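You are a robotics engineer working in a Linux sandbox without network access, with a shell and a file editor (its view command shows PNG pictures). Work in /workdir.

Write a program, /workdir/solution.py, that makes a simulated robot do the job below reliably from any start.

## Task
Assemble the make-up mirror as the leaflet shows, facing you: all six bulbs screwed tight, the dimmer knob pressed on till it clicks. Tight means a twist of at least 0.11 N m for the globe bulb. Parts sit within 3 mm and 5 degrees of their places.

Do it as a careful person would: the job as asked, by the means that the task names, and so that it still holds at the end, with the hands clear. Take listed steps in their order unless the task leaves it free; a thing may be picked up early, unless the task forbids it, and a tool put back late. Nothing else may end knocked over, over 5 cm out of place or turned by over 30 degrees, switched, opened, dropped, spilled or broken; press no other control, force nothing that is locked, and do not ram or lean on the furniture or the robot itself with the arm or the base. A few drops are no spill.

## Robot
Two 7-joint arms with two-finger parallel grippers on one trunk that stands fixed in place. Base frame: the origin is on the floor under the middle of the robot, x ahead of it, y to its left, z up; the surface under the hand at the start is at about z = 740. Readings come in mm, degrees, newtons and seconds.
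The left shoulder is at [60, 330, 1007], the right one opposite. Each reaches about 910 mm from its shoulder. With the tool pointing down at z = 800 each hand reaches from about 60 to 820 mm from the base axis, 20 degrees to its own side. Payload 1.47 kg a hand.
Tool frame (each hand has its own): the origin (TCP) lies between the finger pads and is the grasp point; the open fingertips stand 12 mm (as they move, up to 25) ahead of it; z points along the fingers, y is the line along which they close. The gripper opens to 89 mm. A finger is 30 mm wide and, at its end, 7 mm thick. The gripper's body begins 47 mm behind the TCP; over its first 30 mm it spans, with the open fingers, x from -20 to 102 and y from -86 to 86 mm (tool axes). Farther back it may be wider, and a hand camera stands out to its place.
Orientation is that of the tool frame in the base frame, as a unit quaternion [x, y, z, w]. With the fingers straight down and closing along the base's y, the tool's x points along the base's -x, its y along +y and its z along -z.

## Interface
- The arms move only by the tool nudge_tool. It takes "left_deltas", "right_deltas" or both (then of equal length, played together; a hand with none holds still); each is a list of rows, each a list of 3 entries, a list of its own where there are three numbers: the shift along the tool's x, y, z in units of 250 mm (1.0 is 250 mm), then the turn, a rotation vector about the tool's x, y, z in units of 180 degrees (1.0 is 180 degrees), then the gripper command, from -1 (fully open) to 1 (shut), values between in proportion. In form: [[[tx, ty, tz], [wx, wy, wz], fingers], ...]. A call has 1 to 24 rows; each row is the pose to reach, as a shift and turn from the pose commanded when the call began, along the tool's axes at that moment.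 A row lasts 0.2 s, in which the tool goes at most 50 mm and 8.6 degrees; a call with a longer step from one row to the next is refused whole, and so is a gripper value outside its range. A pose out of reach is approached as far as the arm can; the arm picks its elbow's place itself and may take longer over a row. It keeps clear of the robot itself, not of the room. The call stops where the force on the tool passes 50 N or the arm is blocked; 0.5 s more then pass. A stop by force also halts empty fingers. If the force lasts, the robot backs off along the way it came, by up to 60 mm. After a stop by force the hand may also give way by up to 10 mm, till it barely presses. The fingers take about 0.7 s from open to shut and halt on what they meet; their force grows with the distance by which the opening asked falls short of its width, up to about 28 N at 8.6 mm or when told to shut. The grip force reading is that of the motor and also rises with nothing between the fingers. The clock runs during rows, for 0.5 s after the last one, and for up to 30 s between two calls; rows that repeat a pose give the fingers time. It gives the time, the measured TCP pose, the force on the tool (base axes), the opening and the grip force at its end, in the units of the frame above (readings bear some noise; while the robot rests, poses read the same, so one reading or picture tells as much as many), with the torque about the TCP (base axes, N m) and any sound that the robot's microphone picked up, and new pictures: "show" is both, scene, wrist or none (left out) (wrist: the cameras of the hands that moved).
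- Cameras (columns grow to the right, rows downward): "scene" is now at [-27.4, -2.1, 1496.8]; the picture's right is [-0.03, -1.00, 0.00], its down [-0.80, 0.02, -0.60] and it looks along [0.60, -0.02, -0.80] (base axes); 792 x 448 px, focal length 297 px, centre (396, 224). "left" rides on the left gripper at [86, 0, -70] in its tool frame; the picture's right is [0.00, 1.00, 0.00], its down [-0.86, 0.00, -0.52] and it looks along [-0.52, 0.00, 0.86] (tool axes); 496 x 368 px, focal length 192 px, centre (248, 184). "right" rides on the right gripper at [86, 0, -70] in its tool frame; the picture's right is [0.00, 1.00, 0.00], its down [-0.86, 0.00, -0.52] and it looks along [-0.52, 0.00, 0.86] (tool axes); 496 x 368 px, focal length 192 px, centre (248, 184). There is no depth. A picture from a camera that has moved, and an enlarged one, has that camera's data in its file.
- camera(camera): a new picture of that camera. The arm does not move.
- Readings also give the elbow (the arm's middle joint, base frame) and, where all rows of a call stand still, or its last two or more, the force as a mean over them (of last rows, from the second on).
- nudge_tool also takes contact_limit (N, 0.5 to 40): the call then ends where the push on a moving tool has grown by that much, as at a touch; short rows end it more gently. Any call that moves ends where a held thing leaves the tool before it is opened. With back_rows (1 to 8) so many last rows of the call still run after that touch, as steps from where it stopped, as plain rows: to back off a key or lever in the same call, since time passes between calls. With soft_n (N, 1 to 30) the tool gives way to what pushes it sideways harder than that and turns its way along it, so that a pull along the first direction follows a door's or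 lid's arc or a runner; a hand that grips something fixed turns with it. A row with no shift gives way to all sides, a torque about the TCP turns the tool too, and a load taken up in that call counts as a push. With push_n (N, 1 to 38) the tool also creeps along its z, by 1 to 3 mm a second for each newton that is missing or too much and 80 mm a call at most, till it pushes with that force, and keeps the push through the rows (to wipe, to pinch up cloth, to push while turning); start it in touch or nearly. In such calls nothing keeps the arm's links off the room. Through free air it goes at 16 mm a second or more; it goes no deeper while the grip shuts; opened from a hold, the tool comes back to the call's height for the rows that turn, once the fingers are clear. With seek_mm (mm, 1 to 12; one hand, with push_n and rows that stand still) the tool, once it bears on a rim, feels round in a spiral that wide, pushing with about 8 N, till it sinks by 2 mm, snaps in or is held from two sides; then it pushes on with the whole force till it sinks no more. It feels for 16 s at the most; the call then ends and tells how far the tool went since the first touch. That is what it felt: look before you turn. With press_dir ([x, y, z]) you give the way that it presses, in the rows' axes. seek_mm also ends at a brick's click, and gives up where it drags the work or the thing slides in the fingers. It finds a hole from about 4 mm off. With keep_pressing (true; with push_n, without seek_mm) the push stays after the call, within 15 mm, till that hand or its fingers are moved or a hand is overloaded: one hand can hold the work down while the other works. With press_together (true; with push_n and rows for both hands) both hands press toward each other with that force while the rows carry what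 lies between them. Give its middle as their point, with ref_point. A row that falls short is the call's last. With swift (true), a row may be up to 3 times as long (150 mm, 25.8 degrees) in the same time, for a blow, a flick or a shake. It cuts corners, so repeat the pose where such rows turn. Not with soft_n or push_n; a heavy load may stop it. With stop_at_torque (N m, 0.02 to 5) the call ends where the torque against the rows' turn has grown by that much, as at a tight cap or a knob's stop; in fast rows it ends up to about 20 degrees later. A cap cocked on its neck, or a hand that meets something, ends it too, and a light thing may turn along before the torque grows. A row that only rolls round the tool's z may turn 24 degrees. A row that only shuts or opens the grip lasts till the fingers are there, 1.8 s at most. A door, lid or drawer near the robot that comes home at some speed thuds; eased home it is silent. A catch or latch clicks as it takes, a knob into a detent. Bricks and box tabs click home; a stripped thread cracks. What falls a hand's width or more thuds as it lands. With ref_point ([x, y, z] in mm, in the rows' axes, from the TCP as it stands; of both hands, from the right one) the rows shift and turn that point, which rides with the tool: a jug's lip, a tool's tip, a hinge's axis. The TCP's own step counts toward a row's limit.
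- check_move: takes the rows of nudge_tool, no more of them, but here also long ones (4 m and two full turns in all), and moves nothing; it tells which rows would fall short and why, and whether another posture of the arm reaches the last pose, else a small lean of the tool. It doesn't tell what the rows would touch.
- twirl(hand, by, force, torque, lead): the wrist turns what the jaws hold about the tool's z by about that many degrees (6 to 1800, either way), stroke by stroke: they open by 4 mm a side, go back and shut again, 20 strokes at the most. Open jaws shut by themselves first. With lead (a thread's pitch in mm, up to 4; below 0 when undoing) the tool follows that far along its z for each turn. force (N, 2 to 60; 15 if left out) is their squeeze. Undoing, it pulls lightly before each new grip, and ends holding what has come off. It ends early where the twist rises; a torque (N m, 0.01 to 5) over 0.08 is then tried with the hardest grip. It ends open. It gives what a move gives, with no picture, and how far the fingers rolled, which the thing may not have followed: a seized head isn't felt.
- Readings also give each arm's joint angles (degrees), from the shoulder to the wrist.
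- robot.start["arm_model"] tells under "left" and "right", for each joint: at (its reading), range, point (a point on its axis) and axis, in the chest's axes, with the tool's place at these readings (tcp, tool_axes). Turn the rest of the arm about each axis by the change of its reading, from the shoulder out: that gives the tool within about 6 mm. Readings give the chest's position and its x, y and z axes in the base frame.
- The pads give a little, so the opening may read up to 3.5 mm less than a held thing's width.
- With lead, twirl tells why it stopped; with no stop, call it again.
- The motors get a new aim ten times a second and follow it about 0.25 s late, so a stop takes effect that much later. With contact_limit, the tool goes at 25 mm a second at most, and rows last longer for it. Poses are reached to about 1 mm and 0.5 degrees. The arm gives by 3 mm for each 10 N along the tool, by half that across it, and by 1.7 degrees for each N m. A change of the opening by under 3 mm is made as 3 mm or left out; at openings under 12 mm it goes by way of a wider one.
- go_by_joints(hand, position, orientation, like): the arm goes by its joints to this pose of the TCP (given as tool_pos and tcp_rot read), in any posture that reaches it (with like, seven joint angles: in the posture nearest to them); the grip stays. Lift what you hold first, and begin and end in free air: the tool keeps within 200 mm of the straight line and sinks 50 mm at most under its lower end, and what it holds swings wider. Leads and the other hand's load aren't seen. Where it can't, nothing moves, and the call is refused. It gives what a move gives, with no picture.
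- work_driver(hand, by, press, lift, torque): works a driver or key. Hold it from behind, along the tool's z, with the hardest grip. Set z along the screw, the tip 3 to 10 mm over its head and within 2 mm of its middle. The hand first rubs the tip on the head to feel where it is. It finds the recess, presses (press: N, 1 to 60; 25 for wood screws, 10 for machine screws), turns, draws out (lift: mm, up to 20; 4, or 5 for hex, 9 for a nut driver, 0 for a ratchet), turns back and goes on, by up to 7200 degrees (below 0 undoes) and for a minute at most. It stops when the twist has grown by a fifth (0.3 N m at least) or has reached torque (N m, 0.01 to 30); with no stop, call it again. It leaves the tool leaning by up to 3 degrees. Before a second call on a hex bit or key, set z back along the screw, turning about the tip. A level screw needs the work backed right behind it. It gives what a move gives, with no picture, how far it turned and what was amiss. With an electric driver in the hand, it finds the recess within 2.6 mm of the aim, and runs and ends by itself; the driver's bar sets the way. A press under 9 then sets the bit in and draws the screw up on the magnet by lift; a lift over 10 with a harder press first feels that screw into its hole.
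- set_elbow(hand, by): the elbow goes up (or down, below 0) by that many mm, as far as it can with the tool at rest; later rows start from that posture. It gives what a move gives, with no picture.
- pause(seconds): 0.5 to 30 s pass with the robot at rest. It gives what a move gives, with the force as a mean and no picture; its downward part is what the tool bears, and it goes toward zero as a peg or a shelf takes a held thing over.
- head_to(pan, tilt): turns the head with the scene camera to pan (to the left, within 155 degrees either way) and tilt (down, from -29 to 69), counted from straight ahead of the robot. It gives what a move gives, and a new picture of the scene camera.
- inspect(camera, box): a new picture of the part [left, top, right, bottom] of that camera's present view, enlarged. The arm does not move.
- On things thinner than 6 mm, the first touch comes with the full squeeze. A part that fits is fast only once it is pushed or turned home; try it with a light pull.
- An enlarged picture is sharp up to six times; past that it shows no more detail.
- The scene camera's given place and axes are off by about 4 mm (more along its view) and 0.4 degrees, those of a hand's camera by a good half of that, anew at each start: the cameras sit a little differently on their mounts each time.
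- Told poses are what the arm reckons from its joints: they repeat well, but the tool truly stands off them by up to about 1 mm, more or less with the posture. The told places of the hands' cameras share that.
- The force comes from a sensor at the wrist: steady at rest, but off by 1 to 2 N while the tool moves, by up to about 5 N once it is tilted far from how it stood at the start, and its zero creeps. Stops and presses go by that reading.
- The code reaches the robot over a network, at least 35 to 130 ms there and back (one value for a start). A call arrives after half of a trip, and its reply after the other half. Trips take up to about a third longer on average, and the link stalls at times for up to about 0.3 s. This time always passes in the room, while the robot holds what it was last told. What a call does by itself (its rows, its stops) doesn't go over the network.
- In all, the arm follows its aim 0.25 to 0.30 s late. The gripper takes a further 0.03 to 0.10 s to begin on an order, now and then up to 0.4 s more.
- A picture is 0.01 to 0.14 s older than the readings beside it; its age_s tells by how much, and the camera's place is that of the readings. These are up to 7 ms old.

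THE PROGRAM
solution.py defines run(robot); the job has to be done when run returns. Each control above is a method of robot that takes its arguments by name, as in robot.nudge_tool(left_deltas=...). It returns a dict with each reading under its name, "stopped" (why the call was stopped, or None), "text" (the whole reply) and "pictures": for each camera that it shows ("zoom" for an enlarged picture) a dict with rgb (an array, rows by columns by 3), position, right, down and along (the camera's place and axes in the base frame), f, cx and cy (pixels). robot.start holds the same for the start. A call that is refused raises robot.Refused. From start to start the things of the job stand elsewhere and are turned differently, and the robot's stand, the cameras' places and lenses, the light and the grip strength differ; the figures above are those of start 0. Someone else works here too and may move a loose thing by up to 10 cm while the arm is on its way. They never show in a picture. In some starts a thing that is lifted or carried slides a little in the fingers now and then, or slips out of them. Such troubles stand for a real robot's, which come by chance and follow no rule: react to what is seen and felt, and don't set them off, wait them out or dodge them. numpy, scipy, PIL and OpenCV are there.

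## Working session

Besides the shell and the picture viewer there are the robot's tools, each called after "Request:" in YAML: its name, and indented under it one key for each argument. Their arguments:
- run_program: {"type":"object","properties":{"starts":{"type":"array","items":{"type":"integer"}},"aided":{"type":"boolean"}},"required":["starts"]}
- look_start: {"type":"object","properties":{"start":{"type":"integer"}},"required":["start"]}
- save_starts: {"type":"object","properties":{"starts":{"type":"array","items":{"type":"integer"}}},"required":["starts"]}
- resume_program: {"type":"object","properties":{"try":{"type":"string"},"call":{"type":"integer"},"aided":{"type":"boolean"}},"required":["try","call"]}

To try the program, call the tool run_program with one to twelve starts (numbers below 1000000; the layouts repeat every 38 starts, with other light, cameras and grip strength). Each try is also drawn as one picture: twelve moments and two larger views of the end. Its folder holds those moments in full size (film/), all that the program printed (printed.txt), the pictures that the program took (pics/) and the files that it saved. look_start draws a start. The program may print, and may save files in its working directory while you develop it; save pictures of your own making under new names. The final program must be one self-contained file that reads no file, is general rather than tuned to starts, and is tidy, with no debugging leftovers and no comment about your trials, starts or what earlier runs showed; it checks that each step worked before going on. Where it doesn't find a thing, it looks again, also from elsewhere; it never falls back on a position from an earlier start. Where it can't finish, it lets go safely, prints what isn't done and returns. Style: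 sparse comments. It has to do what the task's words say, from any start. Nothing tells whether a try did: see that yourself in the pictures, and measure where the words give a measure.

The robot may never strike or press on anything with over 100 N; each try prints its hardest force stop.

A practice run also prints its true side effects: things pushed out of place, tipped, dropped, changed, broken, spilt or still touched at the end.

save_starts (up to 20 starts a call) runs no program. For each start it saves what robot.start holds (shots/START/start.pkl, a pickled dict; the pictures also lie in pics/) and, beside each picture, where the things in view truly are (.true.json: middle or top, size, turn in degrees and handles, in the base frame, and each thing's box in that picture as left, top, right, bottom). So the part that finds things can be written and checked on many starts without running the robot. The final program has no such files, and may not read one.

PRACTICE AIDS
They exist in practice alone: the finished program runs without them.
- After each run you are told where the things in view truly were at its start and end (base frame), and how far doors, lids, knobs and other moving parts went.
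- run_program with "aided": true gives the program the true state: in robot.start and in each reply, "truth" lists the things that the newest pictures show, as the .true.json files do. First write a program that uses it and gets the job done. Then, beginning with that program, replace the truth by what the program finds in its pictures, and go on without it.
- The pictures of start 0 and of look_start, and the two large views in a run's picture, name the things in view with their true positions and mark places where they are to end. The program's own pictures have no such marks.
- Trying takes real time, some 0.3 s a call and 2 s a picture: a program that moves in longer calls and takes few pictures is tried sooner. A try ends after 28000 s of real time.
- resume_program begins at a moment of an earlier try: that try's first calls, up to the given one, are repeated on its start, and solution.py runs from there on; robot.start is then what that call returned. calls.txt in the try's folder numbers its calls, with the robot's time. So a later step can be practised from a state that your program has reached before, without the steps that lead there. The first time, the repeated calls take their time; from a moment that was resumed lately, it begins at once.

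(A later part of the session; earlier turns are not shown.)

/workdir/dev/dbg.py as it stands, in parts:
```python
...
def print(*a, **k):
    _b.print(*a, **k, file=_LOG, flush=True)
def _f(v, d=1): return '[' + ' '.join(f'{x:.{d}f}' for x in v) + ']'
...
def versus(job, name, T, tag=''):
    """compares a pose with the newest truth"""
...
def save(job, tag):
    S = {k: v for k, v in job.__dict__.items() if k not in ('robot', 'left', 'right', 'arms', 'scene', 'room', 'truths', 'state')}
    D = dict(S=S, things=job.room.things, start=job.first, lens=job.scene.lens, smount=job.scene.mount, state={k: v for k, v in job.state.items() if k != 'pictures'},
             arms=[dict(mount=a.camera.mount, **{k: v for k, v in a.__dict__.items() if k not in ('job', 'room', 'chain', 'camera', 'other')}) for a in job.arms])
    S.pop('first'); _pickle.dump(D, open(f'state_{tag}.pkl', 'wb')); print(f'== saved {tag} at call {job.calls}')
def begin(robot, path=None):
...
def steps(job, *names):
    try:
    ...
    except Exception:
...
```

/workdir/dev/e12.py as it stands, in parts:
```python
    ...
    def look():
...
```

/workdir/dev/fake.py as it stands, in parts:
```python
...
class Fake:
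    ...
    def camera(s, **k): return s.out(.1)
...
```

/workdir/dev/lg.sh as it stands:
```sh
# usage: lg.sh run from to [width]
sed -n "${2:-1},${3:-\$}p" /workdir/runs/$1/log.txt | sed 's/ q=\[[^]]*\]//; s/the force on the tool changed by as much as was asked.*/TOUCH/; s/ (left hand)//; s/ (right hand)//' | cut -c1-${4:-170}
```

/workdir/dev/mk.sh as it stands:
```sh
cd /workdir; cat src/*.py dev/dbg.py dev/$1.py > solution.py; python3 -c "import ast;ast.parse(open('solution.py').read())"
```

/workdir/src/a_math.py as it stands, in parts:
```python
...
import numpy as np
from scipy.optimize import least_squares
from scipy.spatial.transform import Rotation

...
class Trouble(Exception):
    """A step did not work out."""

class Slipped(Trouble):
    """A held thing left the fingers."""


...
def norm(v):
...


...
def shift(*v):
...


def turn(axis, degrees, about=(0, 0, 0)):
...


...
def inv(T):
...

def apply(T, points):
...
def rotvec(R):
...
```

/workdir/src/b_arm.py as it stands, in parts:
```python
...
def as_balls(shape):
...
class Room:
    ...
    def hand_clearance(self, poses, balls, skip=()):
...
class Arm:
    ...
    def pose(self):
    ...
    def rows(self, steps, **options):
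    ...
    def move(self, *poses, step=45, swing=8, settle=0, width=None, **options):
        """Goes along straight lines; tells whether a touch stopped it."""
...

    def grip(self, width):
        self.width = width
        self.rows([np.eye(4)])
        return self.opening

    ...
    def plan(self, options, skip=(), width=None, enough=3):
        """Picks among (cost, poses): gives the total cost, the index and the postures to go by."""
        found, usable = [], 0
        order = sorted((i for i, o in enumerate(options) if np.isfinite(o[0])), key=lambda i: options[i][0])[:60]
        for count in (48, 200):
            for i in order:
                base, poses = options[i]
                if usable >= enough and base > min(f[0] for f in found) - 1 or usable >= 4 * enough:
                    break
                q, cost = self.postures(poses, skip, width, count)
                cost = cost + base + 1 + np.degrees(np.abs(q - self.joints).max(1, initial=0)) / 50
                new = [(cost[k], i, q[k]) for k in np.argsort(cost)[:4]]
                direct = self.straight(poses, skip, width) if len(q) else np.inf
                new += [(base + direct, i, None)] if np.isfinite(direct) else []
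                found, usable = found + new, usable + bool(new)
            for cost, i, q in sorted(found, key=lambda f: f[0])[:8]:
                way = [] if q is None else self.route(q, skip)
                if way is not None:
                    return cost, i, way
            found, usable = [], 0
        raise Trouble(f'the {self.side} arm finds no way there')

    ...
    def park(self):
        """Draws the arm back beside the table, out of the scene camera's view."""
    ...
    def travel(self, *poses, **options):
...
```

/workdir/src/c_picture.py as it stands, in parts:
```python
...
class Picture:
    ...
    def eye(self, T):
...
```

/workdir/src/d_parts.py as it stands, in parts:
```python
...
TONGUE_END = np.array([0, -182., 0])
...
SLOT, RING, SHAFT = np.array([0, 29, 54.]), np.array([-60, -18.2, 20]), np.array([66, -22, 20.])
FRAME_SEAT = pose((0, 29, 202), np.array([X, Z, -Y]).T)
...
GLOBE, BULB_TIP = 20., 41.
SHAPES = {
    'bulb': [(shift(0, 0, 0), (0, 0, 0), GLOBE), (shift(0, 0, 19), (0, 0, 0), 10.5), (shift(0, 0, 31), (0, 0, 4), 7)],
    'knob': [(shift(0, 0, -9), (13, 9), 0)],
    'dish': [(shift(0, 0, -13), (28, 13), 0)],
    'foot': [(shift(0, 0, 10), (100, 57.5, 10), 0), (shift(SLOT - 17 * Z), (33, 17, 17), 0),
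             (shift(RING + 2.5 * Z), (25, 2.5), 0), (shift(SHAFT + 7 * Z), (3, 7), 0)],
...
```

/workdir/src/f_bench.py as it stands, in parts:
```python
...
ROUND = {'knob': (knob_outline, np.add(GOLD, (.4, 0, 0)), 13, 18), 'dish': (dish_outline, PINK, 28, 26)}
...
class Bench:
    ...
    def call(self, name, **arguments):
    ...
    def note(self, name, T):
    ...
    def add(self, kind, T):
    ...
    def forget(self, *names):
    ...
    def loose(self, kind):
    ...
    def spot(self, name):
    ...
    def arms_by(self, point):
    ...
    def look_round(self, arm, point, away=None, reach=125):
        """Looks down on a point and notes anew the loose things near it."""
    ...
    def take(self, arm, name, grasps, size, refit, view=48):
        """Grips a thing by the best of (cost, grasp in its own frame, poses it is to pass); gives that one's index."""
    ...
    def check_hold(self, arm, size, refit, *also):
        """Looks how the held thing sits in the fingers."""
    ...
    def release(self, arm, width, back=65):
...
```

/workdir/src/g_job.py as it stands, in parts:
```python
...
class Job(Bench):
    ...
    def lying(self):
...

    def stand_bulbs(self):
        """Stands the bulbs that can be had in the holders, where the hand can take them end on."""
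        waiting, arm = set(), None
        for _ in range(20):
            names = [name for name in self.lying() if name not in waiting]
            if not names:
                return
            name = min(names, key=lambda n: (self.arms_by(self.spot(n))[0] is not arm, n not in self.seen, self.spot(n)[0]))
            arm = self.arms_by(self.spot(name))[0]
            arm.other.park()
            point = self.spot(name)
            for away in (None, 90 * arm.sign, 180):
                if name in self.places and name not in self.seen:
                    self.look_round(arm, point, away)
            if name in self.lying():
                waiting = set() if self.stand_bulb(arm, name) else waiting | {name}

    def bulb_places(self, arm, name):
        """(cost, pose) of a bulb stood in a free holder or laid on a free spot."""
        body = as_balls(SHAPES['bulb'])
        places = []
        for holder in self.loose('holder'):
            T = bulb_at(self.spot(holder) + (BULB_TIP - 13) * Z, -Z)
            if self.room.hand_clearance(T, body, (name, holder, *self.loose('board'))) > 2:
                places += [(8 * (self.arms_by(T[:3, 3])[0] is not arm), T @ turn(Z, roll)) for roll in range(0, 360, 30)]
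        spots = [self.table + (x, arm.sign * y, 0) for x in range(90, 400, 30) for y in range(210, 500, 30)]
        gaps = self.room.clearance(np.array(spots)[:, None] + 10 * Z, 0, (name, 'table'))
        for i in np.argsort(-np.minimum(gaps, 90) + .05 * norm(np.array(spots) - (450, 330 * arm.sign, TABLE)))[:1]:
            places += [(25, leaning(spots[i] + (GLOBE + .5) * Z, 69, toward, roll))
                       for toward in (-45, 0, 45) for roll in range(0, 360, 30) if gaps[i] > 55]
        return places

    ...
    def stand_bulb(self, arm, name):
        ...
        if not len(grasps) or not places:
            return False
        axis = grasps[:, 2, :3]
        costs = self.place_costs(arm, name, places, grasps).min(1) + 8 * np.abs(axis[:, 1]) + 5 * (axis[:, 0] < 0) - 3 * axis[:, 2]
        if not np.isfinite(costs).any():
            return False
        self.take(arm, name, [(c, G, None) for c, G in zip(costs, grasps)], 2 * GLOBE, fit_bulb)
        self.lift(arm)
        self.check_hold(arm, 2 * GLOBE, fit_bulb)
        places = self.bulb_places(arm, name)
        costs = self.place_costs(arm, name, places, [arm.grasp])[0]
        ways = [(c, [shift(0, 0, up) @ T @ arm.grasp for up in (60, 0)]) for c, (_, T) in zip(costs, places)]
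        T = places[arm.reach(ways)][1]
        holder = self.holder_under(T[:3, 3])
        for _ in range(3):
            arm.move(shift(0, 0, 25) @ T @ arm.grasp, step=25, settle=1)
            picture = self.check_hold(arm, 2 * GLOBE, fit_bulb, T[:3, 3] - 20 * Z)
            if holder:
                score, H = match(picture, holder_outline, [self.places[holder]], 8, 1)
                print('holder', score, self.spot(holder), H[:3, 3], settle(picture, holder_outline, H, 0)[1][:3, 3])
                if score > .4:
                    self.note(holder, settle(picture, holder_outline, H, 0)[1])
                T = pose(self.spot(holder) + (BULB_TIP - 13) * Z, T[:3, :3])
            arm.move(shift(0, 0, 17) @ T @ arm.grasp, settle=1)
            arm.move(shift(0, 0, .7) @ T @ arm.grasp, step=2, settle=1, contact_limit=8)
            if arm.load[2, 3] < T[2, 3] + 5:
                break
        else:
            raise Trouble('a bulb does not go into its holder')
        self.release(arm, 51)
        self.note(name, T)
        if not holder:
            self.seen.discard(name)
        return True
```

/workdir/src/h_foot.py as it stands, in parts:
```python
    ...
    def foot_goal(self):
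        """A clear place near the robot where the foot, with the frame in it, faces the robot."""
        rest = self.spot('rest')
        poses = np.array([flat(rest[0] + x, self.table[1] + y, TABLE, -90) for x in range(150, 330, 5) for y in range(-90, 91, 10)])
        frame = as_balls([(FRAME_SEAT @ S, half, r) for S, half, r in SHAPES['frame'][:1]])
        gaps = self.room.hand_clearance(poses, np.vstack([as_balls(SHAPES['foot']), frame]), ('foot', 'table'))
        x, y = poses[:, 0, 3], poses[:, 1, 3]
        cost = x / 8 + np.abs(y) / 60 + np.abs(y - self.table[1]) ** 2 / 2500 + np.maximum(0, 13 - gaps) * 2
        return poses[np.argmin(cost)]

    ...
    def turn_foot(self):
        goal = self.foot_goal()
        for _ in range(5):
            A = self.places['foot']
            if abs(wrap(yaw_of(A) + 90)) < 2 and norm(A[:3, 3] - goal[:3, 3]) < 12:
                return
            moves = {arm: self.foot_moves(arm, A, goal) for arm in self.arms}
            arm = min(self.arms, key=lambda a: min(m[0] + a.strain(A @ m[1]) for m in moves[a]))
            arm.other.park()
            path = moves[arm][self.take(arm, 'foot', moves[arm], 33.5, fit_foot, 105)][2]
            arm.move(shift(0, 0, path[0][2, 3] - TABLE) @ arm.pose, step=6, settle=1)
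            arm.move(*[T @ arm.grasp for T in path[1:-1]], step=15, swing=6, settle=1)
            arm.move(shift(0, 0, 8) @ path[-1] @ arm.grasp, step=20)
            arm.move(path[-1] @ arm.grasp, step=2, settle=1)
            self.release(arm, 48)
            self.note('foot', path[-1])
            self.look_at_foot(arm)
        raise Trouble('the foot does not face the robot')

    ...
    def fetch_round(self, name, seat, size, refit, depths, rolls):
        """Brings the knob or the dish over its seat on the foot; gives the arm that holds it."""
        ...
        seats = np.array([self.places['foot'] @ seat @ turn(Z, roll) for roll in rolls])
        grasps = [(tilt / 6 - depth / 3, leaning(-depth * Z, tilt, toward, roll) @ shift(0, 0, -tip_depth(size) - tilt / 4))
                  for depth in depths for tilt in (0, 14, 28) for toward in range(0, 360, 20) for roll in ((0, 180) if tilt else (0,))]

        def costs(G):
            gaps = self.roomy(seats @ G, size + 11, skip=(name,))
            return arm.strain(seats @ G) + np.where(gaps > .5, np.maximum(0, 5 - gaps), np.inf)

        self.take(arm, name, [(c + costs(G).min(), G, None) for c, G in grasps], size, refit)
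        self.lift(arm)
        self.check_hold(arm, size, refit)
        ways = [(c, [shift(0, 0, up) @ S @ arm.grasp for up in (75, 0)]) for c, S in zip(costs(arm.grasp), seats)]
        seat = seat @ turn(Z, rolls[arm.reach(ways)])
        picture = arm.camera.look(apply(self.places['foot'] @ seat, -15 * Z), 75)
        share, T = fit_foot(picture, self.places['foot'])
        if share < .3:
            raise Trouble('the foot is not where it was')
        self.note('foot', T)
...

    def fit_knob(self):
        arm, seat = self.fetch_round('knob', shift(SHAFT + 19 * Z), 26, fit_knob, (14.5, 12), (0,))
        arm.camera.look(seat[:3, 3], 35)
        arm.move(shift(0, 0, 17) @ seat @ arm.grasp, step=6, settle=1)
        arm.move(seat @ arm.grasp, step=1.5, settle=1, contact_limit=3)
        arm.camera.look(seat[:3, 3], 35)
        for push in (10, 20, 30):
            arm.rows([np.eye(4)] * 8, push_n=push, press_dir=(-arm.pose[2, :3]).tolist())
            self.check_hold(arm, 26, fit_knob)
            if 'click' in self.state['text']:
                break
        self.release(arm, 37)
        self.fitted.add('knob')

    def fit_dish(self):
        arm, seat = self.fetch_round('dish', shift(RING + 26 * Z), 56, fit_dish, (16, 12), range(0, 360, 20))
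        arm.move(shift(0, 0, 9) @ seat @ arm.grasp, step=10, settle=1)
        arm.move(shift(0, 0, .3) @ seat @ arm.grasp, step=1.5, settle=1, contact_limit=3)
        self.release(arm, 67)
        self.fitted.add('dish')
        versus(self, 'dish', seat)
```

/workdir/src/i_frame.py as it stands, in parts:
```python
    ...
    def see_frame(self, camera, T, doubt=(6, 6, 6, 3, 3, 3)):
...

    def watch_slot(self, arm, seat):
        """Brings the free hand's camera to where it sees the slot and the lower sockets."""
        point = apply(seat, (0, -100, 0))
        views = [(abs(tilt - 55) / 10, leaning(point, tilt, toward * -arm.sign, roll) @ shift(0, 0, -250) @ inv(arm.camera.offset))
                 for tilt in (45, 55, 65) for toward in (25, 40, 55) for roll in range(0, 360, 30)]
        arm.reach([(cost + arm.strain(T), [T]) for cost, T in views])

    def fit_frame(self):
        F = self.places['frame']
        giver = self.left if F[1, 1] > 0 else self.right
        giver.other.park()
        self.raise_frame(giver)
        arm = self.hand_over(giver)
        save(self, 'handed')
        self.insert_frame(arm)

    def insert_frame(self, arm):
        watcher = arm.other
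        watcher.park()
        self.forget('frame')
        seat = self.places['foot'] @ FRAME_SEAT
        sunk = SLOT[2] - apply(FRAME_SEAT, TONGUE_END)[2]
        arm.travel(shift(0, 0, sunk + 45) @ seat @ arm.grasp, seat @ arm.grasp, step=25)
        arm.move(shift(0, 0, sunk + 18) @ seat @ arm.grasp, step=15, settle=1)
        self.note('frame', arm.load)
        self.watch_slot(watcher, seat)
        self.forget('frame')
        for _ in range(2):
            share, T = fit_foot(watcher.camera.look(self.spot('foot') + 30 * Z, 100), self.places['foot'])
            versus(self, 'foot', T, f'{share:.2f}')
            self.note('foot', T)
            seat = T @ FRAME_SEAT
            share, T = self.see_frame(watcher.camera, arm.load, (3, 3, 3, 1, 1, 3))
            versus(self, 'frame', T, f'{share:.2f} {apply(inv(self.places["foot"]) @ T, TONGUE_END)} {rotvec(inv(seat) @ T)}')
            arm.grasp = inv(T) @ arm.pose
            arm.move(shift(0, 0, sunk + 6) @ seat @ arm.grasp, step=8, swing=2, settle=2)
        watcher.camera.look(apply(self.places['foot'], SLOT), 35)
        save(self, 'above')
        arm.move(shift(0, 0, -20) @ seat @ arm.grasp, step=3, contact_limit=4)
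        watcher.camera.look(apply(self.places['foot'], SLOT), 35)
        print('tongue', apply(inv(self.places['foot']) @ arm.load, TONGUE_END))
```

View /tmp/a.png

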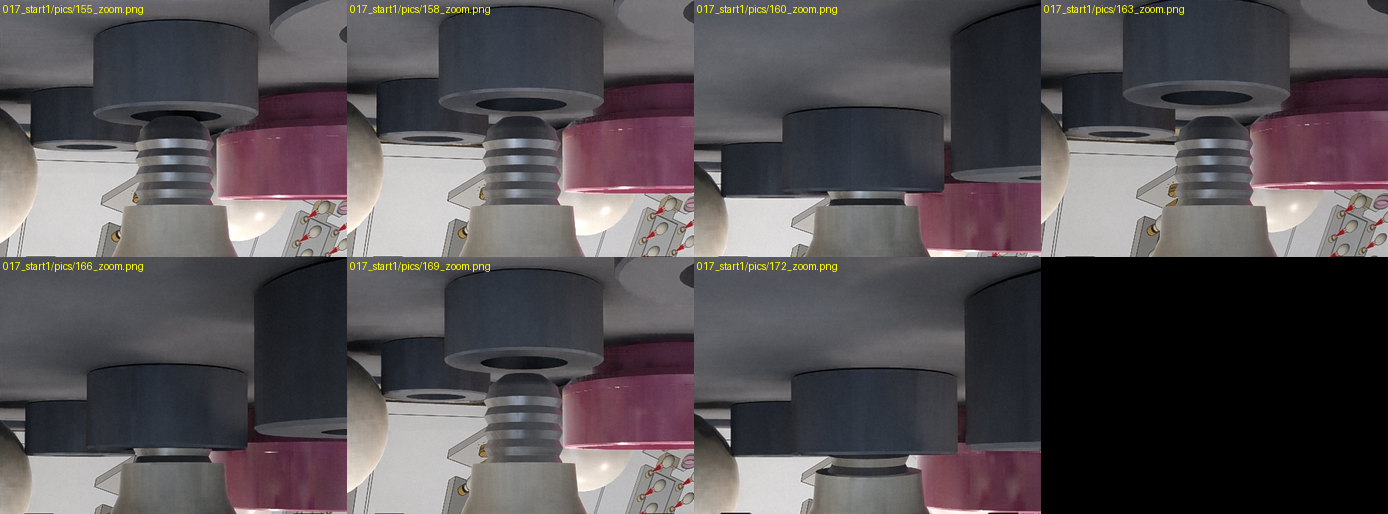

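```bash
cd /workdir
python3 - <<'EOF'
s = open('src/a_math.py').read()
s = s.replace('''class Slipped(Trouble):''', '''class Cramped(Trouble):
    """There is no room or reach for a move."""


class Slipped(Trouble):''').replace("from scipy.optimize import least_squares\n", "")
open('src/a_math.py','w').write(s)
s = open('src/b_arm.py').read()
s = s.replace("raise Trouble(f'the {self.side} arm finds no way there')", "raise Cramped(f'the {self.side} arm finds no way there')")
s = s.replace('''    def grip(self, width):''', '''    def press(self, way, force, rows=2, **options):
        self.rows([np.eye(4)] * rows, push_n=force, press_dir=(way @ self.pose[:3, :3]).tolist(), **options)

    def insert(self, goal, way, short, force=5, step=2):
        """Carries the held thing to a pose, feeling for the hole if it stops short; tells how far short it ends."""
        self.move(goal @ self.grasp, step=step, settle=1, contact_limit=2.5)
        if (goal - self.load)[:3, 3] @ way > short:
            self.press(way, force, seek_mm=4)
        return (goal - self.load)[:3, 3] @ way

    def grip(self, width):''')
open('src/b_arm.py','w').write(s)
s = open('src/g_job.py').read()
a = s.index("    def stand_bulbs(self):"); b = s.index("    def bulb_places(")
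s = s[:a] + '''    def stand_bulbs(self, chosen):
        """Stands the chosen bulbs in the holders, where the hand can take them end on."""
        waiting, arm = set(), None
        for _ in range(20):
            names = [name for name in chosen() if name not in waiting]
            if not names:
                return
            name = min(names, key=lambda n: (self.arms_by(self.spot(n))[0] is not arm, n not in self.seen, self.spot(n)[0]))
            arm = self.arms_by(self.spot(name))[0]
            arm.other.park()
            point = self.spot(name)
            for away in (None, 90 * arm.sign, 180):
                if name in self.places and name not in self.seen:
                    self.look_round(arm, point, away)
            if name in chosen():
                waiting = set() if self.stand_bulb(arm, name) else waiting | {name}

    def crowding(self, point):
        """Whether a bulb here would hinder the taking of the knob or the dish."""
        return any(norm((self.spot(name) - point)[:2]) < ROUND[name][2] + 48 for name in ROUND if name in self.loose(name))

''' + s[b:]
s = s.replace("            if self.room.hand_clearance(T, body, (name, holder, *self.loose('board'))) > 2:", "            if self.room.hand_clearance(T, body, (name, holder, *self.loose('board'))) > 2 and not self.crowding(T[:3, 3]):")
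a = s.index("        for _ in range(3):\n            arm.move(shift(0, 0, 25)"); b = s.index("        self.release(arm, 51)")
s = s[:a] + '''        self.check_hold(arm, 2 * GLOBE, fit_bulb)
        arm.move(shift(0, 0, 17) @ T @ arm.grasp, step=20, settle=1)
        if not holder:
            arm.move(T @ arm.grasp, step=2, settle=1, contact_limit=2.5)
        elif arm.insert(T, -Z, 6) > 5:
            raise Trouble('a bulb does not go into its holder')
''' + s[b:]
open('src/g_job.py','w').write(s)
s = open('src/h_foot.py').read()
s = s.replace("as_balls(SHAPES['foot']), frame]), ('foot', 'table'))", "as_balls(SHAPES['foot']), frame]), ('foot', 'table', *self.lying()))")
s = s.replace('''        goal = self.foot_goal()
        for _ in range(5):''', '''        goal, body = self.foot_goal(), as_balls(SHAPES['foot'])

        def in_the_way():
            poses = [self.places['foot'], goal]
            return [name for name in self.lying() if self.room.hand_clearance(poses, body, set(self.room.things) - {name}).min() < 25]

        self.stand_bulbs(in_the_way)
        goal = self.foot_goal()
        for _ in range(5):''')
s = s.replace('''        self.take(arm, name, [(c + costs(G).min(), G, None) for c, G in grasps], size, refit)
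''', '''        grasps = [(c + costs(G).min(), G, None) for c, G in grasps]
        for _ in range(4):
            try:
                self.take(arm, name, grasps, size, refit)
                break
            except Cramped:
                near = sorted(self.loose('bulb'), key=lambda n: norm(self.spot(n) - self.spot(name)))
                if not any(self.stand_bulb(arm, n) for n in near if self.crowding(self.spot(n))):
                    raise
        else:
            raise Cramped(f'the {name} is hemmed in')
''')
a = s.index("    def fit_knob(self):"); b = s.index("    def fit_dish(")
s = s[:a] + '''    def fit_knob(self):
        arm, seat = self.fetch_round('knob', shift(SHAFT + 19 * Z), 26, fit_knob, (14.5, 12), (0,))
        arm.camera.look(seat[:3, 3], 35)
        arm.move(shift(0, 0, 17) @ seat @ arm.grasp, step=6, settle=1)
        save(self, 'knob')
        arm.move(seat @ arm.grasp, step=1.5, settle=1, contact_limit=3)
        self.check_hold(arm, 26, fit_knob)
        for push in (5, 10, 20, 30):
            arm.press(-Z, push, 8)
            self.check_hold(arm, 26, fit_knob)
        self.release(arm, 37)
        self.fitted.add('knob')

''' + s[b:]
s = s.replace("        arm.move(shift(0, 0, .3) @ seat @ arm.grasp, step=1.5, settle=1, contact_limit=3)\n", "        print('short', arm.insert(seat, -Z, 2.5, step=1.5))\n")
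open('src/h_foot.py','w').write(s)
EOF
cat > dev/e10.py <<'EOF'
def run(robot):
    job = begin(robot); job.stand_all = lambda: job.stand_bulbs(job.lying)
    steps(job, 'prepare', 'turn_foot', 'fit_knob', 'fit_dish', 'fit_frame'); job.call('camera', camera='scene')
EOF
sed -i "s/S = {k: v for k, v in job.__dict__.items() if k not in (/S = {k: v for k, v in job.__dict__.items() if not callable(v) and k not in (/" dev/dbg.py
sh dev/mk.sh e10
```

```text
(no output)
```

Request:
run_program:
  starts: [1,0]
  aided: true

```text
start 1: the program ran to its end; ended at 181 s after 134 calls; force stops 0; side effects: bm frame is still touched; picture: runs/018_start1/film.png
truly, at the start (base frame, mm): mirror foot middle [663.0, -140.0, 767.0], turned -100.0 degrees; mirror frame middle [418.0, -119.0, 789.0], turned 6.0 degrees; ring dish middle [587.0, 183.0, 761.0], turned -92.0 degrees; dimmer knob middle [463.0, -446.0, 757.0], turned -100.0 degrees; globe bulb middle [481.0, 162.0, 764.0], turned 23.0 degrees; globe bulb middle [596.0, 86.0, 769.0], turned 93.0 degrees; globe bulb middle [665.0, 191.0, 764.0], turned -71.0 degrees; globe bulb middle [413.0, -366.0, 761.0], turned 119.0 degrees; globe bulb middle [492.0, -366.0, 767.0], turned 146.0 degrees; globe bulb middle [622.0, -347.0, 764.0], turned 70.0 degrees; grey bulb board middle [556.0, 155.0, 750.0], turned -92.0 degrees; frame rest middle [418.0, -123.0, 756.0], turned -84.0 degrees; black bulb board middle [531.0, -401.0, 750.0], turned -95.0 degrees
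truly, at the end (base frame, mm): mirror foot middle [590.0, -71.0, 767.0], turned -90.0 degrees; mirror frame middle [699.0, -108.0, 891.0], turned -90.0 degrees; ring dish middle [572.0, -10.0, 773.0], turned -143.0 degrees; dimmer knob middle [567.0, -137.0, 770.0], turned -94.0 degrees; globe bulb middle [481.0, 162.0, 764.0], turned 23.0 degrees; globe bulb middle [596.0, 86.0, 769.0], turned 92.0 degrees; globe bulb middle [665.0, 191.0, 764.0], turned -71.0 degrees; globe bulb middle [413.0, -366.0, 761.0], turned 119.0 degrees; globe bulb middle [492.0, -366.0, 767.0], turned 146.0 degrees; globe bulb middle [622.0, -347.0, 764.0], turned 69.0 degrees; grey bulb board middle [555.0, 155.0, 750.0], turned -92.0 degrees; frame rest middle [418.0, -123.0, 756.0], turned -84.0 degrees; black bulb board middle [531.0, -401.0, 750.0], turned -95.0 degrees; bulb mirror leaflet middle [876.0, 172.0, 873.0], turned -97.0 degrees

start 0: the program ran to its end; ended at 241 s after 162 calls; force stops 0; side effects: bm frame is still touched; picture: runs/018_start0/film.png
truly, at the start (base frame, mm): mirror foot middle [672.0, 16.0, 767.0], turned -113.0 degrees; mirror frame middle [435.0, 36.0, 789.0], turned -2.0 degrees; ring dish middle [582.0, 330.0, 761.0], turned -88.0 degrees; dimmer knob middle [565.0, -215.0, 757.0], turned -179.0 degrees; globe bulb middle [352.0, 247.0, 756.0], turned 23.0 degrees; globe bulb middle [514.0, 334.0, 764.0], turned -65.0 degrees; globe bulb middle [576.0, 245.0, 766.0], turned 118.0 degrees; globe bulb middle [625.0, -181.0, 764.0], turned 157.0 degrees; globe bulb middle [554.0, -101.0, 756.0], turned 68.0 degrees; globe bulb middle [386.0, -377.0, 756.0], turned 124.0 degrees; grey bulb board middle [554.0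, 299.0, 750.0], turned -88.0 degrees; black bulb board middle [555.0, -235.0, 750.0], turned -90.0 degrees; frame rest middle [434.0, 32.0, 756.0], turned -92.0 degrees; bulb mirror leaflet middle [815.0, 420.0, 873.0], turned -92.0 degrees
truly, at the end (base frame, mm): mirror foot middle [606.0, 21.0, 767.0], turned -90.0 degrees; mirror frame middle [627.0, 21.0, 913.0], turned -90.0 degrees; ring dish middle [587.0, 81.0, 773.0], turned -116.0 degrees; dimmer knob middle [584.0, -45.0, 770.0], turned -92.0 degrees; globe bulb middle [352.0, 247.0, 756.0], turned 23.0 degrees; globe bulb middle [514.0, 334.0, 764.0], turned -65.0 degrees; globe bulb middle [576.0, 245.0, 766.0], turned 118.0 degrees; globe bulb middle [624.0, -181.0, 764.0], turned 156.0 degrees; globe bulb middle [479.0, -205.0, 778.0], turned -31.0 degrees; globe bulb middle [386.0, -377.0, 756.0], turned 124.0 degrees; frame rest middle [434.0, 31.0, 756.0], turned -92.0 degrees; grey bulb board middle [554.0, 299.0, 750.0], turned -88.0 degrees; black bulb board middle [554.0, -234.0, 750.0], turned -90.0 degrees; bulb mirror leaflet middle [815.0, 420.0, 873.0], turned -92.0 degrees
```

```bash
cd /workdir && n=$(grep -n ">> fit_knob" runs/018_start0/log.txt | cut -d: -f1); sh dev/lg.sh 018_start0 $n '$' 190 | grep -v "^#.*go_b"
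```

```text
>> fit_knob
>> look_round right
#69 t=109.3 nudg7 R  p=[574.0 -252.0 911.9] F=[0.2 0.0 0.0] T=[0.00 0.03 0.04] op=47.6 
    knob at [563.8 -214.0 757.0] err [-0.2 1.0 -0.0] yaw -0.0/-180.0 tilt 0.0/0 (#72)
    bulb 28 at [478.9 -203.9 779.7] err [-0.1 1.1 1.7] yaw -26.6/-31.0 tilt 0.0/0 (#72)
    bulb 23 at [624.3 -180.7 764.9] err [0.3 0.3 0.9] yaw 91.8/156.0 tilt 70.5/69 (#72)
>> take right knob
#74 t=114.5 nudg10 R  p=[541.9 -206.3 849.4] F=[-0.3 -0.3 0.1] T=[0.02 -0.04 -0.01] op=36.7 
#76 t=115.6 nudg1 R  p=[550.0 -208.6 811.6] F=[-0.1 -0.4 0.1] T=[0.04 -0.01 0.00] op=36.7 
#77 t=117.9 nudg8 R contact_limit=5 p=[557.8 -211.4 781.5] F=[0.0 0.0 -0.1] T=[-0.03 -0.01 -0.02] op=36.7 
#78 t=119.1 nudg1 R  p=[557.7 -211.4 781.5] F=[-0.1 0.1 -0.1] T=[-0.03 -0.01 -0.02] op=26.0 
   grasp [-2.5 -0.2 16.7] axis [-0.24 -0.00 -0.97] tool [0.22 -0.09 -0.97]
#79 t=120.6 nudg4 R  p=[557.4 -210.9 837.2] F=[0.0 -0.3 -0.3] T=[0.02 -0.01 -0.01] op=26.0 
>> check_hold right
   grasp [-2.7 1.5 17.1] axis [-0.25 0.00 -0.97]
    knob at [563.5 -211.7 812.3] err [-1.5 1.3 -0.7] yaw -179.0/-180.0 tilt 0.4/0 (#80)
#86 t=131.0 nudg4 R  p=[582.5 -52.1 822.8] F=[-0.3 -0.3 -0.1] T=[0.05 -0.04 0.00] op=26.0 
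>> check_hold right
   grasp [-2.7 0.5 17.0] axis [-0.24 -0.00 -0.97]
    knob at [583.9 -45.4 798.1] err [-1.1 -0.4 -0.9] yaw -89.4/-91.0 tilt 0.5/0 (#87)
#89 t=132.6 nudg3 R  p=[581.4 -51.3 811.4] F=[-0.2 -0.2 -0.1] T=[0.03 -0.04 0.00] op=26.0 
== saved knob at call 89
#90 t=135.1 nudg13 R contact_limit=3 p=[580.8 -50.9 801.8] F=[0.0 -0.4 0.1] T=[0.04 0.01 0.01] op=26.0 stopped in row 9: TOUCH
>> check_hold right
   grasp [-2.8 0.1 17.4] axis [-0.24 -0.00 -0.97]
    knob at [582.9 -44.4 776.7] err [-1.1 -0.4 -0.3] yaw -90.2/-92.0 tilt 0.1/0 (#91)
#92 t=137.5 nudg8 R push_n=5 p=[580.9 -50.9 801.8] F=[-1.7 -1.1 3.7] T=[0.02 0.07 0.01] op=26.0 
>> check_hold right
   grasp [-3.0 0.2 17.4] axis [-0.24 -0.00 -0.97]
    knob at [583.1 -44.2 776.7] err [-0.9 -0.2 -0.3] yaw -90.2/-92.0 tilt 0.1/0 (#93)
#94 t=139.9 nudg8 R push_n=10 p=[581.1 -51.2 795.2] F=[-0.8 -0.7 4.4] T=[0.05 0.03 0.02] op=26.0 
>> check_hold right
   grasp [-3.4 0.4 17.9] axis [-0.27 -0.00 -0.96]
    knob at [583.2 -44.1 769.8] err [-0.8 -0.1 -1.2] yaw -91.4/-92.0 tilt 1.3/2 (#95)
#96 t=142.4 nudg8 R push_n=20 p=[581.2 -51.8 793.5] F=[-10.5 -3.8 20.8] T=[0.09 0.13 0.06] op=26.0 heard: snap
>> check_hold right
   grasp [-3.7 0.5 17.4] axis [-0.26 -0.00 -0.96]
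    knob at [583.4 -44.3 768.6] err [-0.6 0.7 -1.4] yaw -90.7/-92.0 tilt 0.8/1 (#97)
#98 t=144.8 nudg8 R push_n=30 p=[581.6 -50.8 789.9] F=[-12.5 -3.6 28.7] T=[0.16 0.19 0.11] op=26.0 
>> check_hold right
   grasp [-6.6 0.8 16.9] axis [-0.25 -0.01 -0.97]
    knob at [584.7 -40.4 766.4] err [0.7 4.6 -3.6] yaw -91.2/-92.0 tilt 0.4/1 (#99)
#100 t=146.9 nudg1 R  p=[581.6 -51.1 789.8] F=[0.0 -0.1 0.0] T=[0.02 -0.01 0.01] op=37.2 
#101 t=148.2 nudg3 R  p=[573.4 -65.8 835.9] F=[0.0 0.1 -0.5] T=[0.01 -0.01 0.01] op=37.2 
== saved fit_knob at call 101
>> fit_dish
>> look_round left
#104 t=155.0 nudg8 L  p=[545.7 328.9 918.7] F=[0.7 -0.3 0.4] T=[0.01 0.10 0.03] op=88.8 
    dish at [582.7 329.8 761.0] err [0.7 -0.2 0.0] yaw 0.0/-88.0 tilt 0.0/0 (#108)
    bulb 25 at [514.3 334.7 764.1] err [0.3 0.7 0.1] yaw 177.7/-65.0 tilt 69.1/69 (#108)
    bulb 24 at [577.4 245.4 765.5] err [1.4 0.4 -0.5] yaw 70.3/118.0 tilt 78.0/79 (#108)
    bulb 29 at [587.8 332.8 753.2] err [73.8 -1.2 -10.8] yaw -57.2/-65.0 tilt 35.2/69 (#108)
>> take left dish
#110 t=161.4 nudg6 L  p=[583.4 329.1 850.2] F=[-0.1 0.0 0.3] T=[0.00 -0.03 0.01] op=66.9 
#112 t=162.4 nudg1 L  p=[584.1 330.4 812.3] F=[0.0 0.1 0.7] T=[-0.03 -0.02 0.01] op=66.9 
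#113 t=164.7 nudg8 L contact_limit=5 p=[581.8 329.0 776.6] F=[-0.3 -0.1 0.0] T=[0.00 -0.05 0.01] op=66.9 
#114 t=166.3 nudg1 L  p=[581.9 329.3 776.8] F=[0.0 0.0 0.2] T=[-0.05 -0.01 0.01] op=56.0 
   grasp [0.7 -0.6 3.7] axis [0.00 -0.00 -1.00] tool [-0.01 0.00 -1.00]
#115 t=167.7 nudg4 L  p=[581.4 329.4 831.8] F=[-0.2 0.0 -0.1] T=[-0.03 -0.04 0.01] op=56.0 
>> check_hold left
   grasp [0.0 0.6 4.7] axis [-0.01 -0.01 -1.00]
    dish at [580.6 329.2 815.1] err [-0.4 0.2 -0.9] yaw 0.0/-88.0 tilt 0.5/0 (#116)
#120 t=172.7 nudg4 L  p=[587.3 80.0 816.9] F=[-0.2 0.1 -0.1] T=[-0.01 -0.03 0.01] op=56.0 
>> check_hold left
   grasp [-0.4 0.6 5.4] axis [0.00 -0.01 -1.00]
    dish at [586.1 80.6 799.5] err [-0.9 0.6 -1.5] yaw -29.9/-118.0 tilt 0.5/0 (#121)
#122 t=174.1 nudg3 L  p=[588.4 80.0 799.5] F=[-0.1 0.1 -0.2] T=[-0.03 -0.02 0.01] op=56.0 
#123 t=176.0 nudg8 L contact_limit=2.5 p=[588.2 80.5 792.9] F=[-0.1 0.4 0.1] T=[-0.01 -0.01 0.02] op=56.0 stopped in row 6: TOUCH
#124 t=184.4 nudg2 L push_n=5 seek_mm=4 p=[586.8 81.1 788.9] F=[-0.3 1.3 1.7] T=[0.04 0.02 0.00] op=56.0 the left tool went since the first touch: [-1.9, 0.8, -3.9] | stopped in row 2: it sa
short -1.1624807965298487
#125 t=185.4 nudg1 L  p=[586.7 81.1 788.8] F=[0.1 0.2 -0.1] T=[-0.05 0.01 0.01] op=66.9 
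#126 t=186.8 nudg3 L  p=[587.2 80.4 854.5] F=[-0.2 0.1 0.4] T=[-0.03 -0.03 0.00] op=66.9 
    dish at [587.2 80.5 772.7] err [0.2 0.5 -28.3] yaw -29.9/-118.0 tilt 0.0/0 (#121)
== saved fit_dish at call 126
>> fit_frame
#127 t=189.7 nudg10 L  p=[442.1 223.4 888.9] F=[-0.1 -0.4 0.3] T=[0.00 0.01 0.03] op=47.6 
#129 t=191.1 nudg3 L  p=[440.8 203.8 810.3] F=[-0.7 -0.9 0.8] T=[0.10 -0.04 0.09] op=47.6 
#130 t=193.1 nudg6 L contact_limit=6 p=[441.2 180.0 792.7] F=[-0.4 -0.6 0.5] T=[0.04 0.00 0.04] op=47.6 
#131 t=194.7 nudg1 L  p=[441.2 181.2 792.4] F=[-1.3 2.4 0.8] T=[-0.31 -0.01 0.04] op=34.4 
#132 t=198.4 nudg15 L  p=[439.0 131.4 930.6] F=[-0.2 0.3 -1.7] T=[0.05 -0.02 0.04] op=19.9 
#133 t=199.4 nudg1 L  p=[439.1 130.9 930.2] F=[-0.4 0.9 -1.5] T=[0.02 -0.04 0.06] op=26.0 
#134 t=201.1 nudg5 L  p=[437.8 102.2 909.5] F=[-0.1 2.1 -0.5] T=[0.05 -0.02 0.02] op=26.3 
#135 t=202.3 nudg1 L  p=[437.7 102.6 909.2] F=[-0.1 1.0 0.4] T=[-0.05 0.00 0.01] op=19.9 
#136 t=204.4 nudg7 L  p=[437.4 101.3 999.7] F=[-0.5 -0.7 -3.9] T=[0.42 -0.05 0.07] op=19.9 
#137 t=208.1 nudg14 L  p=[451.1 40.4 1109.6] F=[0.2 0.0 -4.6] T=[-0.02 0.02 0.01] op=19.9 
#138 t=209.1 nudg2 L  p=[450.5 40.4 1108.6] F=[0.1 0.2 -4.7] T=[-0.04 0.01 0.01] op=19.9 
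   1.00 frame at [444.1 41.3 986.3] err [-0.9 0.3 0.3] yaw -90.1/-90.0 tilt 90.6/90 (#139)
#140 t=213.3 nudg16 R  p=[452.1 -121.1 1061.0] F=[0.6 -0.4 -0.1] T=[-0.02 0.01 0.11] op=45.1 
#141 t=218.2 nudg18 R contact_limit=6 p=[452.0 -21.6 1061.5] F=[0.7 -0.3 -0.1] T=[-0.02 0.00 0.12] op=45.1 
#142 t=219.5 nudg1 R  p=[451.6 -21.6 1061.5] F=[-1.2 -0.4 0.2] T=[0.00 0.02 0.19] op=19.9 
#143 t=220.5 nudg1 L  p=[450.0 40.5 1108.7] F=[0.0 0.0 0.2] T=[-0.02 0.00 0.01] op=49.6 
#144 t=222.0 nudg4 L  p=[450.4 40.2 1193.3] F=[-0.1 0.3 -0.1] T=[-0.06 -0.02 0.02] op=49.6 
== saved handed at call 144
#147 t=227.6 nudg9 R  p=[634.9 -42.9 1066.1] F=[0.1 0.1 -5.1] T=[-0.32 0.00 0.04] op=19.9 
#148 t=228.8 nudg3 R  p=[635.1 -41.0 1038.9] F=[0.3 0.1 -5.0] T=[-0.33 0.00 0.06] op=19.9 
   0.47 foot at [605.6 21.7 766.6] err [-0.4 0.7 -0.4] yaw -89.6/-90.0 tilt 0.0/0 (#151)
   0.80 [ 0.89 29.1  72.47] [-0.27 -0.07  0.08] frame at [627.4 21.2 963.1] err [-0.6 0.2 0.1] yaw -89.7/-90.0 tilt 89.7/90 (#152)
#153 t=235.7 nudg4 R  p=[634.4 -40.8 1026.2] F=[0.2 0.0 -4.9] T=[-0.34 0.00 0.05] op=19.9 
   0.47 foot at [605.7 20.9 766.6] err [-0.3 -0.1 -0.4] yaw -89.6/-90.0 tilt 0.0/0 (#154)
   0.84 [-0.96 29.42 60.05] [ 0.15  0.21 -0.  ] frame at [626.8 22.1 950.7] err [-0.2 0.1 -0.3] yaw -89.4/-89.0 tilt 90.2/90 (#155)
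#156 t=237.3 nudg3 R  p=[634.6 -41.9 1026.1] F=[0.2 -0.1 -4.8] T=[-0.35 0.00 0.05] op=19.9 
== saved above at call 157
#158 t=241.0 nudg20 R contact_limit=4 p=[634.3 -41.7 988.6] F=[0.3 -0.1 -2.8] T=[-0.35 -0.01 0.03] op=19.9 stopped in row 15: TOUCH
tongue [ 0.4  29.93 22.32]
== saved fit_frame at call 159
```

```bash
cd /workdir && n=$(grep -n ">> fit_frame" runs/018_start1/log.txt | cut -d: -f1); sh dev/lg.sh 018_start1 $n '$' 190 | tail -22;  grep -n -i "click\|sound" runs/018_start1/log.txt | cut -c1-300
```

```text
#114 t=148.1 nudg2 R  p=[448.8 -201.9 1062.1] F=[-0.6 0.0 -0.3] T=[0.06 0.00 -0.06] op=44.8 
#115 t=152.9 nudg18 R contact_limit=6 p=[447.0 -100.7 1062.3] F=[-0.3 0.1 -0.1] T=[0.04 0.00 -0.03] op=44.8 
#116 t=154.1 nudg1 R  p=[447.9 -101.8 1062.3] F=[2.5 -0.3 -0.3] T=[0.06 0.16 -0.04] op=20.0 
#117 t=155.2 nudg1 L  p=[449.3 -40.1 1109.6] F=[0.2 0.1 0.3] T=[-0.01 0.02 0.01] op=49.6 
#118 t=156.7 nudg4 L  p=[448.3 -39.8 1194.8] F=[-0.3 -0.2 0.5] T=[0.04 -0.05 0.01] op=49.6 
== saved handed at call 118
#119 t=159.3 go_b L  p=[344.6 309.7 1205.5] F=[0.2 0.0 0.2] T=[-0.01 0.03 0.02] op=49.6 
#120 t=160.8 go_b L  p=[316.4 365.4 1102.9] F=[0.3 0.1 0.4] T=[0.00 0.05 0.00] op=49.6 
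#121 t=163.0 nudg8 R  p=[619.0 -132.7 1065.6] F=[-0.5 -0.1 -5.1] T=[-0.28 0.00 -0.06] op=20.0 
#122 t=164.2 nudg3 R  p=[618.6 -132.2 1038.2] F=[-0.5 -0.1 -5.3] T=[-0.24 -0.02 -0.06] op=20.0 
#123 t=167.8 go_b L  p=[524.4 112.8 898.6] F=[0.6 -0.1 0.3] T=[0.01 0.11 0.02] op=49.6 
#124 t=169.6 go_b L  p=[535.1 4.1 940.7] F=[0.3 0.0 0.4] T=[0.05 0.03 -0.03] op=49.6 
   0.52 foot at [591.5 -72.1 766.6] err [1.5 -1.1 -0.4] yaw -90.3/-90.0 tilt 0.0/0 (#125)
   0.21 [ 4.73 37.12 72.25] [-0.83 -0.77 -1.15] frame at [622.7 -79.9 962.9] err [10.7 -8.9 0.9] yaw -91.1/-90.0 tilt 89.2/90 (#126)
#127 t=171.4 nudg5 R  p=[608.7 -123.4 1026.8] F=[-0.2 0.1 -5.3] T=[-0.23 -0.01 -0.01] op=20.0 
   0.39 foot at [591.7 -72.1 766.7] err [1.7 -1.1 -0.3] yaw -90.3/-90.0 tilt 0.0/0 (#128)
   0.00 [-38.67 -68.    60.2 ] [-0.19 -0.26  1.93] frame at [516.4 -27.9 950.8] err [-85.6 36.1 1.8] yaw -90.5/-90.0 tilt 89.8/90 (#129)
#130 t=175.7 nudg16 R  p=[704.1 -169.1 1023.6] F=[-0.5 0.0 -5.1] T=[-0.28 0.00 -0.06] op=20.0 
== saved above at call 131
#132 t=180.6 nudg20 R contact_limit=4 p=[706.3 -170.4 966.9] F=[-0.5 -0.1 -2.9] T=[-0.18 0.00 -0.04] op=20.0 stopped in row 20: TOUCH
tongue [ 0.39 29.95  3.36]
== saved fit_frame at call 133
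```

View /workdir/runs/018_start0/film.png

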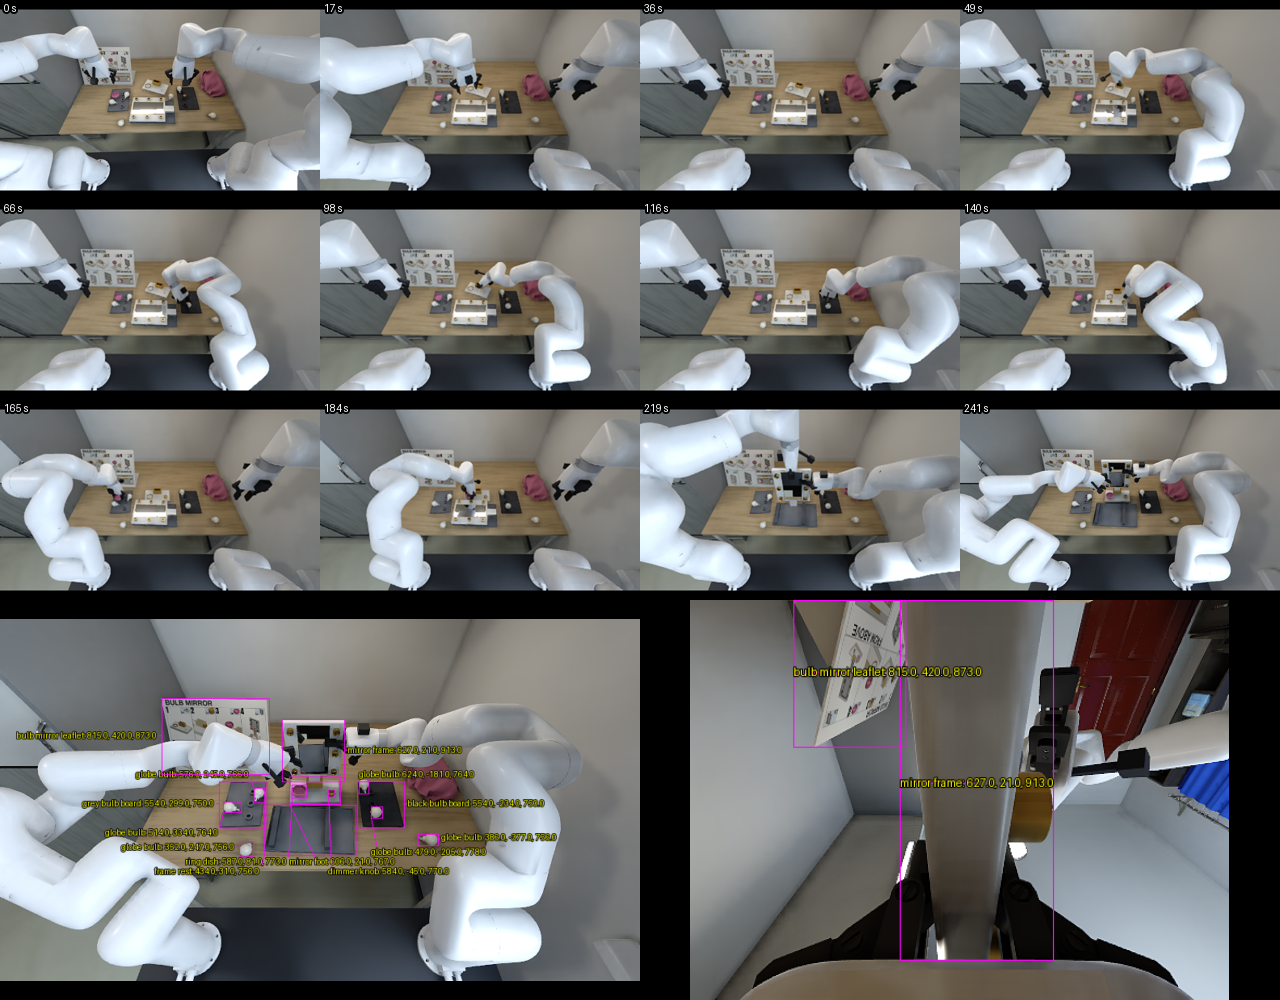

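```bash
cd /workdir
python3 - <<'EOF'
s = open('src/i_frame.py').read()
a = s.index("    def watch_slot("); b = s.index("    def fit_frame(")
s = s[:a] + s[b:]
a = s.index("    def insert_frame(")
s = s[:a] + '''    def insert_frame(self, arm, off=(0, 0, 0)):
        """Dips a corner of the tongue into the slot, leans it against the slot's walls, rights it and lowers it."""
        side = arm.sign
        corner = apply(FRAME_SEAT, TONGUE_END + (23 * side, 0, 9))

        def at(inset, height, tilt):
            moved = shift(side * (.6 - inset), inset - .6, SLOT[2] + height - corner[2])
            return shift(off) @ self.places['foot'] @ moved @ turn(X, 10 * tilt, corner) @ turn(Y, 4 * side * tilt, corner) @ FRAME_SEAT @ arm.grasp

        arm.travel(at(3, 40, 0), at(3, 10, 1), at(0, -32, 0), step=25, skip=('foot',))
        arm.move(at(3, 18, 0), step=15, settle=1)
        share, T = self.see_frame(self.scene, arm.load, (3, 3, .5, .2, .2, 3))
        versus(self, 'frame', T, f'{share:.2f} {_f((inv(arm.load) @ T)[:3, 3])} {_f(rotvec(inv(arm.load) @ T), 2)}')
        arm.grasp = inv(T) @ arm.pose
        arm.move(at(3, 14, 1), at(3, 5, 1), step=12, swing=3, settle=1)
        arm.move(at(3, -4, 1), step=1.5, settle=1, contact_limit=2)
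        depth = (arm.pose - at(3, 0, 1))[2, 3]
        print('depth', depth)
        arm.move(at(-2.5, depth, 1), step=2)
        arm.move(at(-2.5, depth, 0), step=8, swing=2)
        arm.move(at(-2.5, -7, 0), at(0, -14, 0), at(0, -36, 0), step=3, contact_limit=5)
        print('tongue', apply(inv(self.places['foot']) @ arm.load, TONGUE_END))
'''
open('src/i_frame.py','w').write(s)
EOF
cat > dev/e12.py <<'EOF'
def run(robot):
    job = begin(robot, '/workdir/runs/018_start0/state_handed.pkl'); arm = job.right
    job.left.park(); job.forget('frame')
    for off in ((0,0,0),(2.5,2.5,0),(-2.5,-2.5,0),(2.5,-2.5,0),(-2.5,2.5,0),(0,0,0)):
        print('OFF', off); job.insert_frame(arm, off)
        if job.calls > 36: break
        arm.move(shift(0, 0, 60) @ arm.pose, step=10)
    arm.press(-Z, 8, 5); print('tongue', apply(inv(job.places['foot']) @ arm.load, TONGUE_END))
    job.release(arm, 45, 70); job.fitted.add('frame')
    share, T = job.see_frame(job.scene, job.places['frame']); versus(job, 'frame', T, f'{share:.2f}'); job.note('frame', T)
    print((inv(job.places['foot']) @ T)[:3, 3], rotvec(inv(job.places['foot'] @ FRAME_SEAT) @ T))
    arm.park(); save(job, 'framed')
EOF
sh dev/mk.sh e12
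```

```text
(no output)
```

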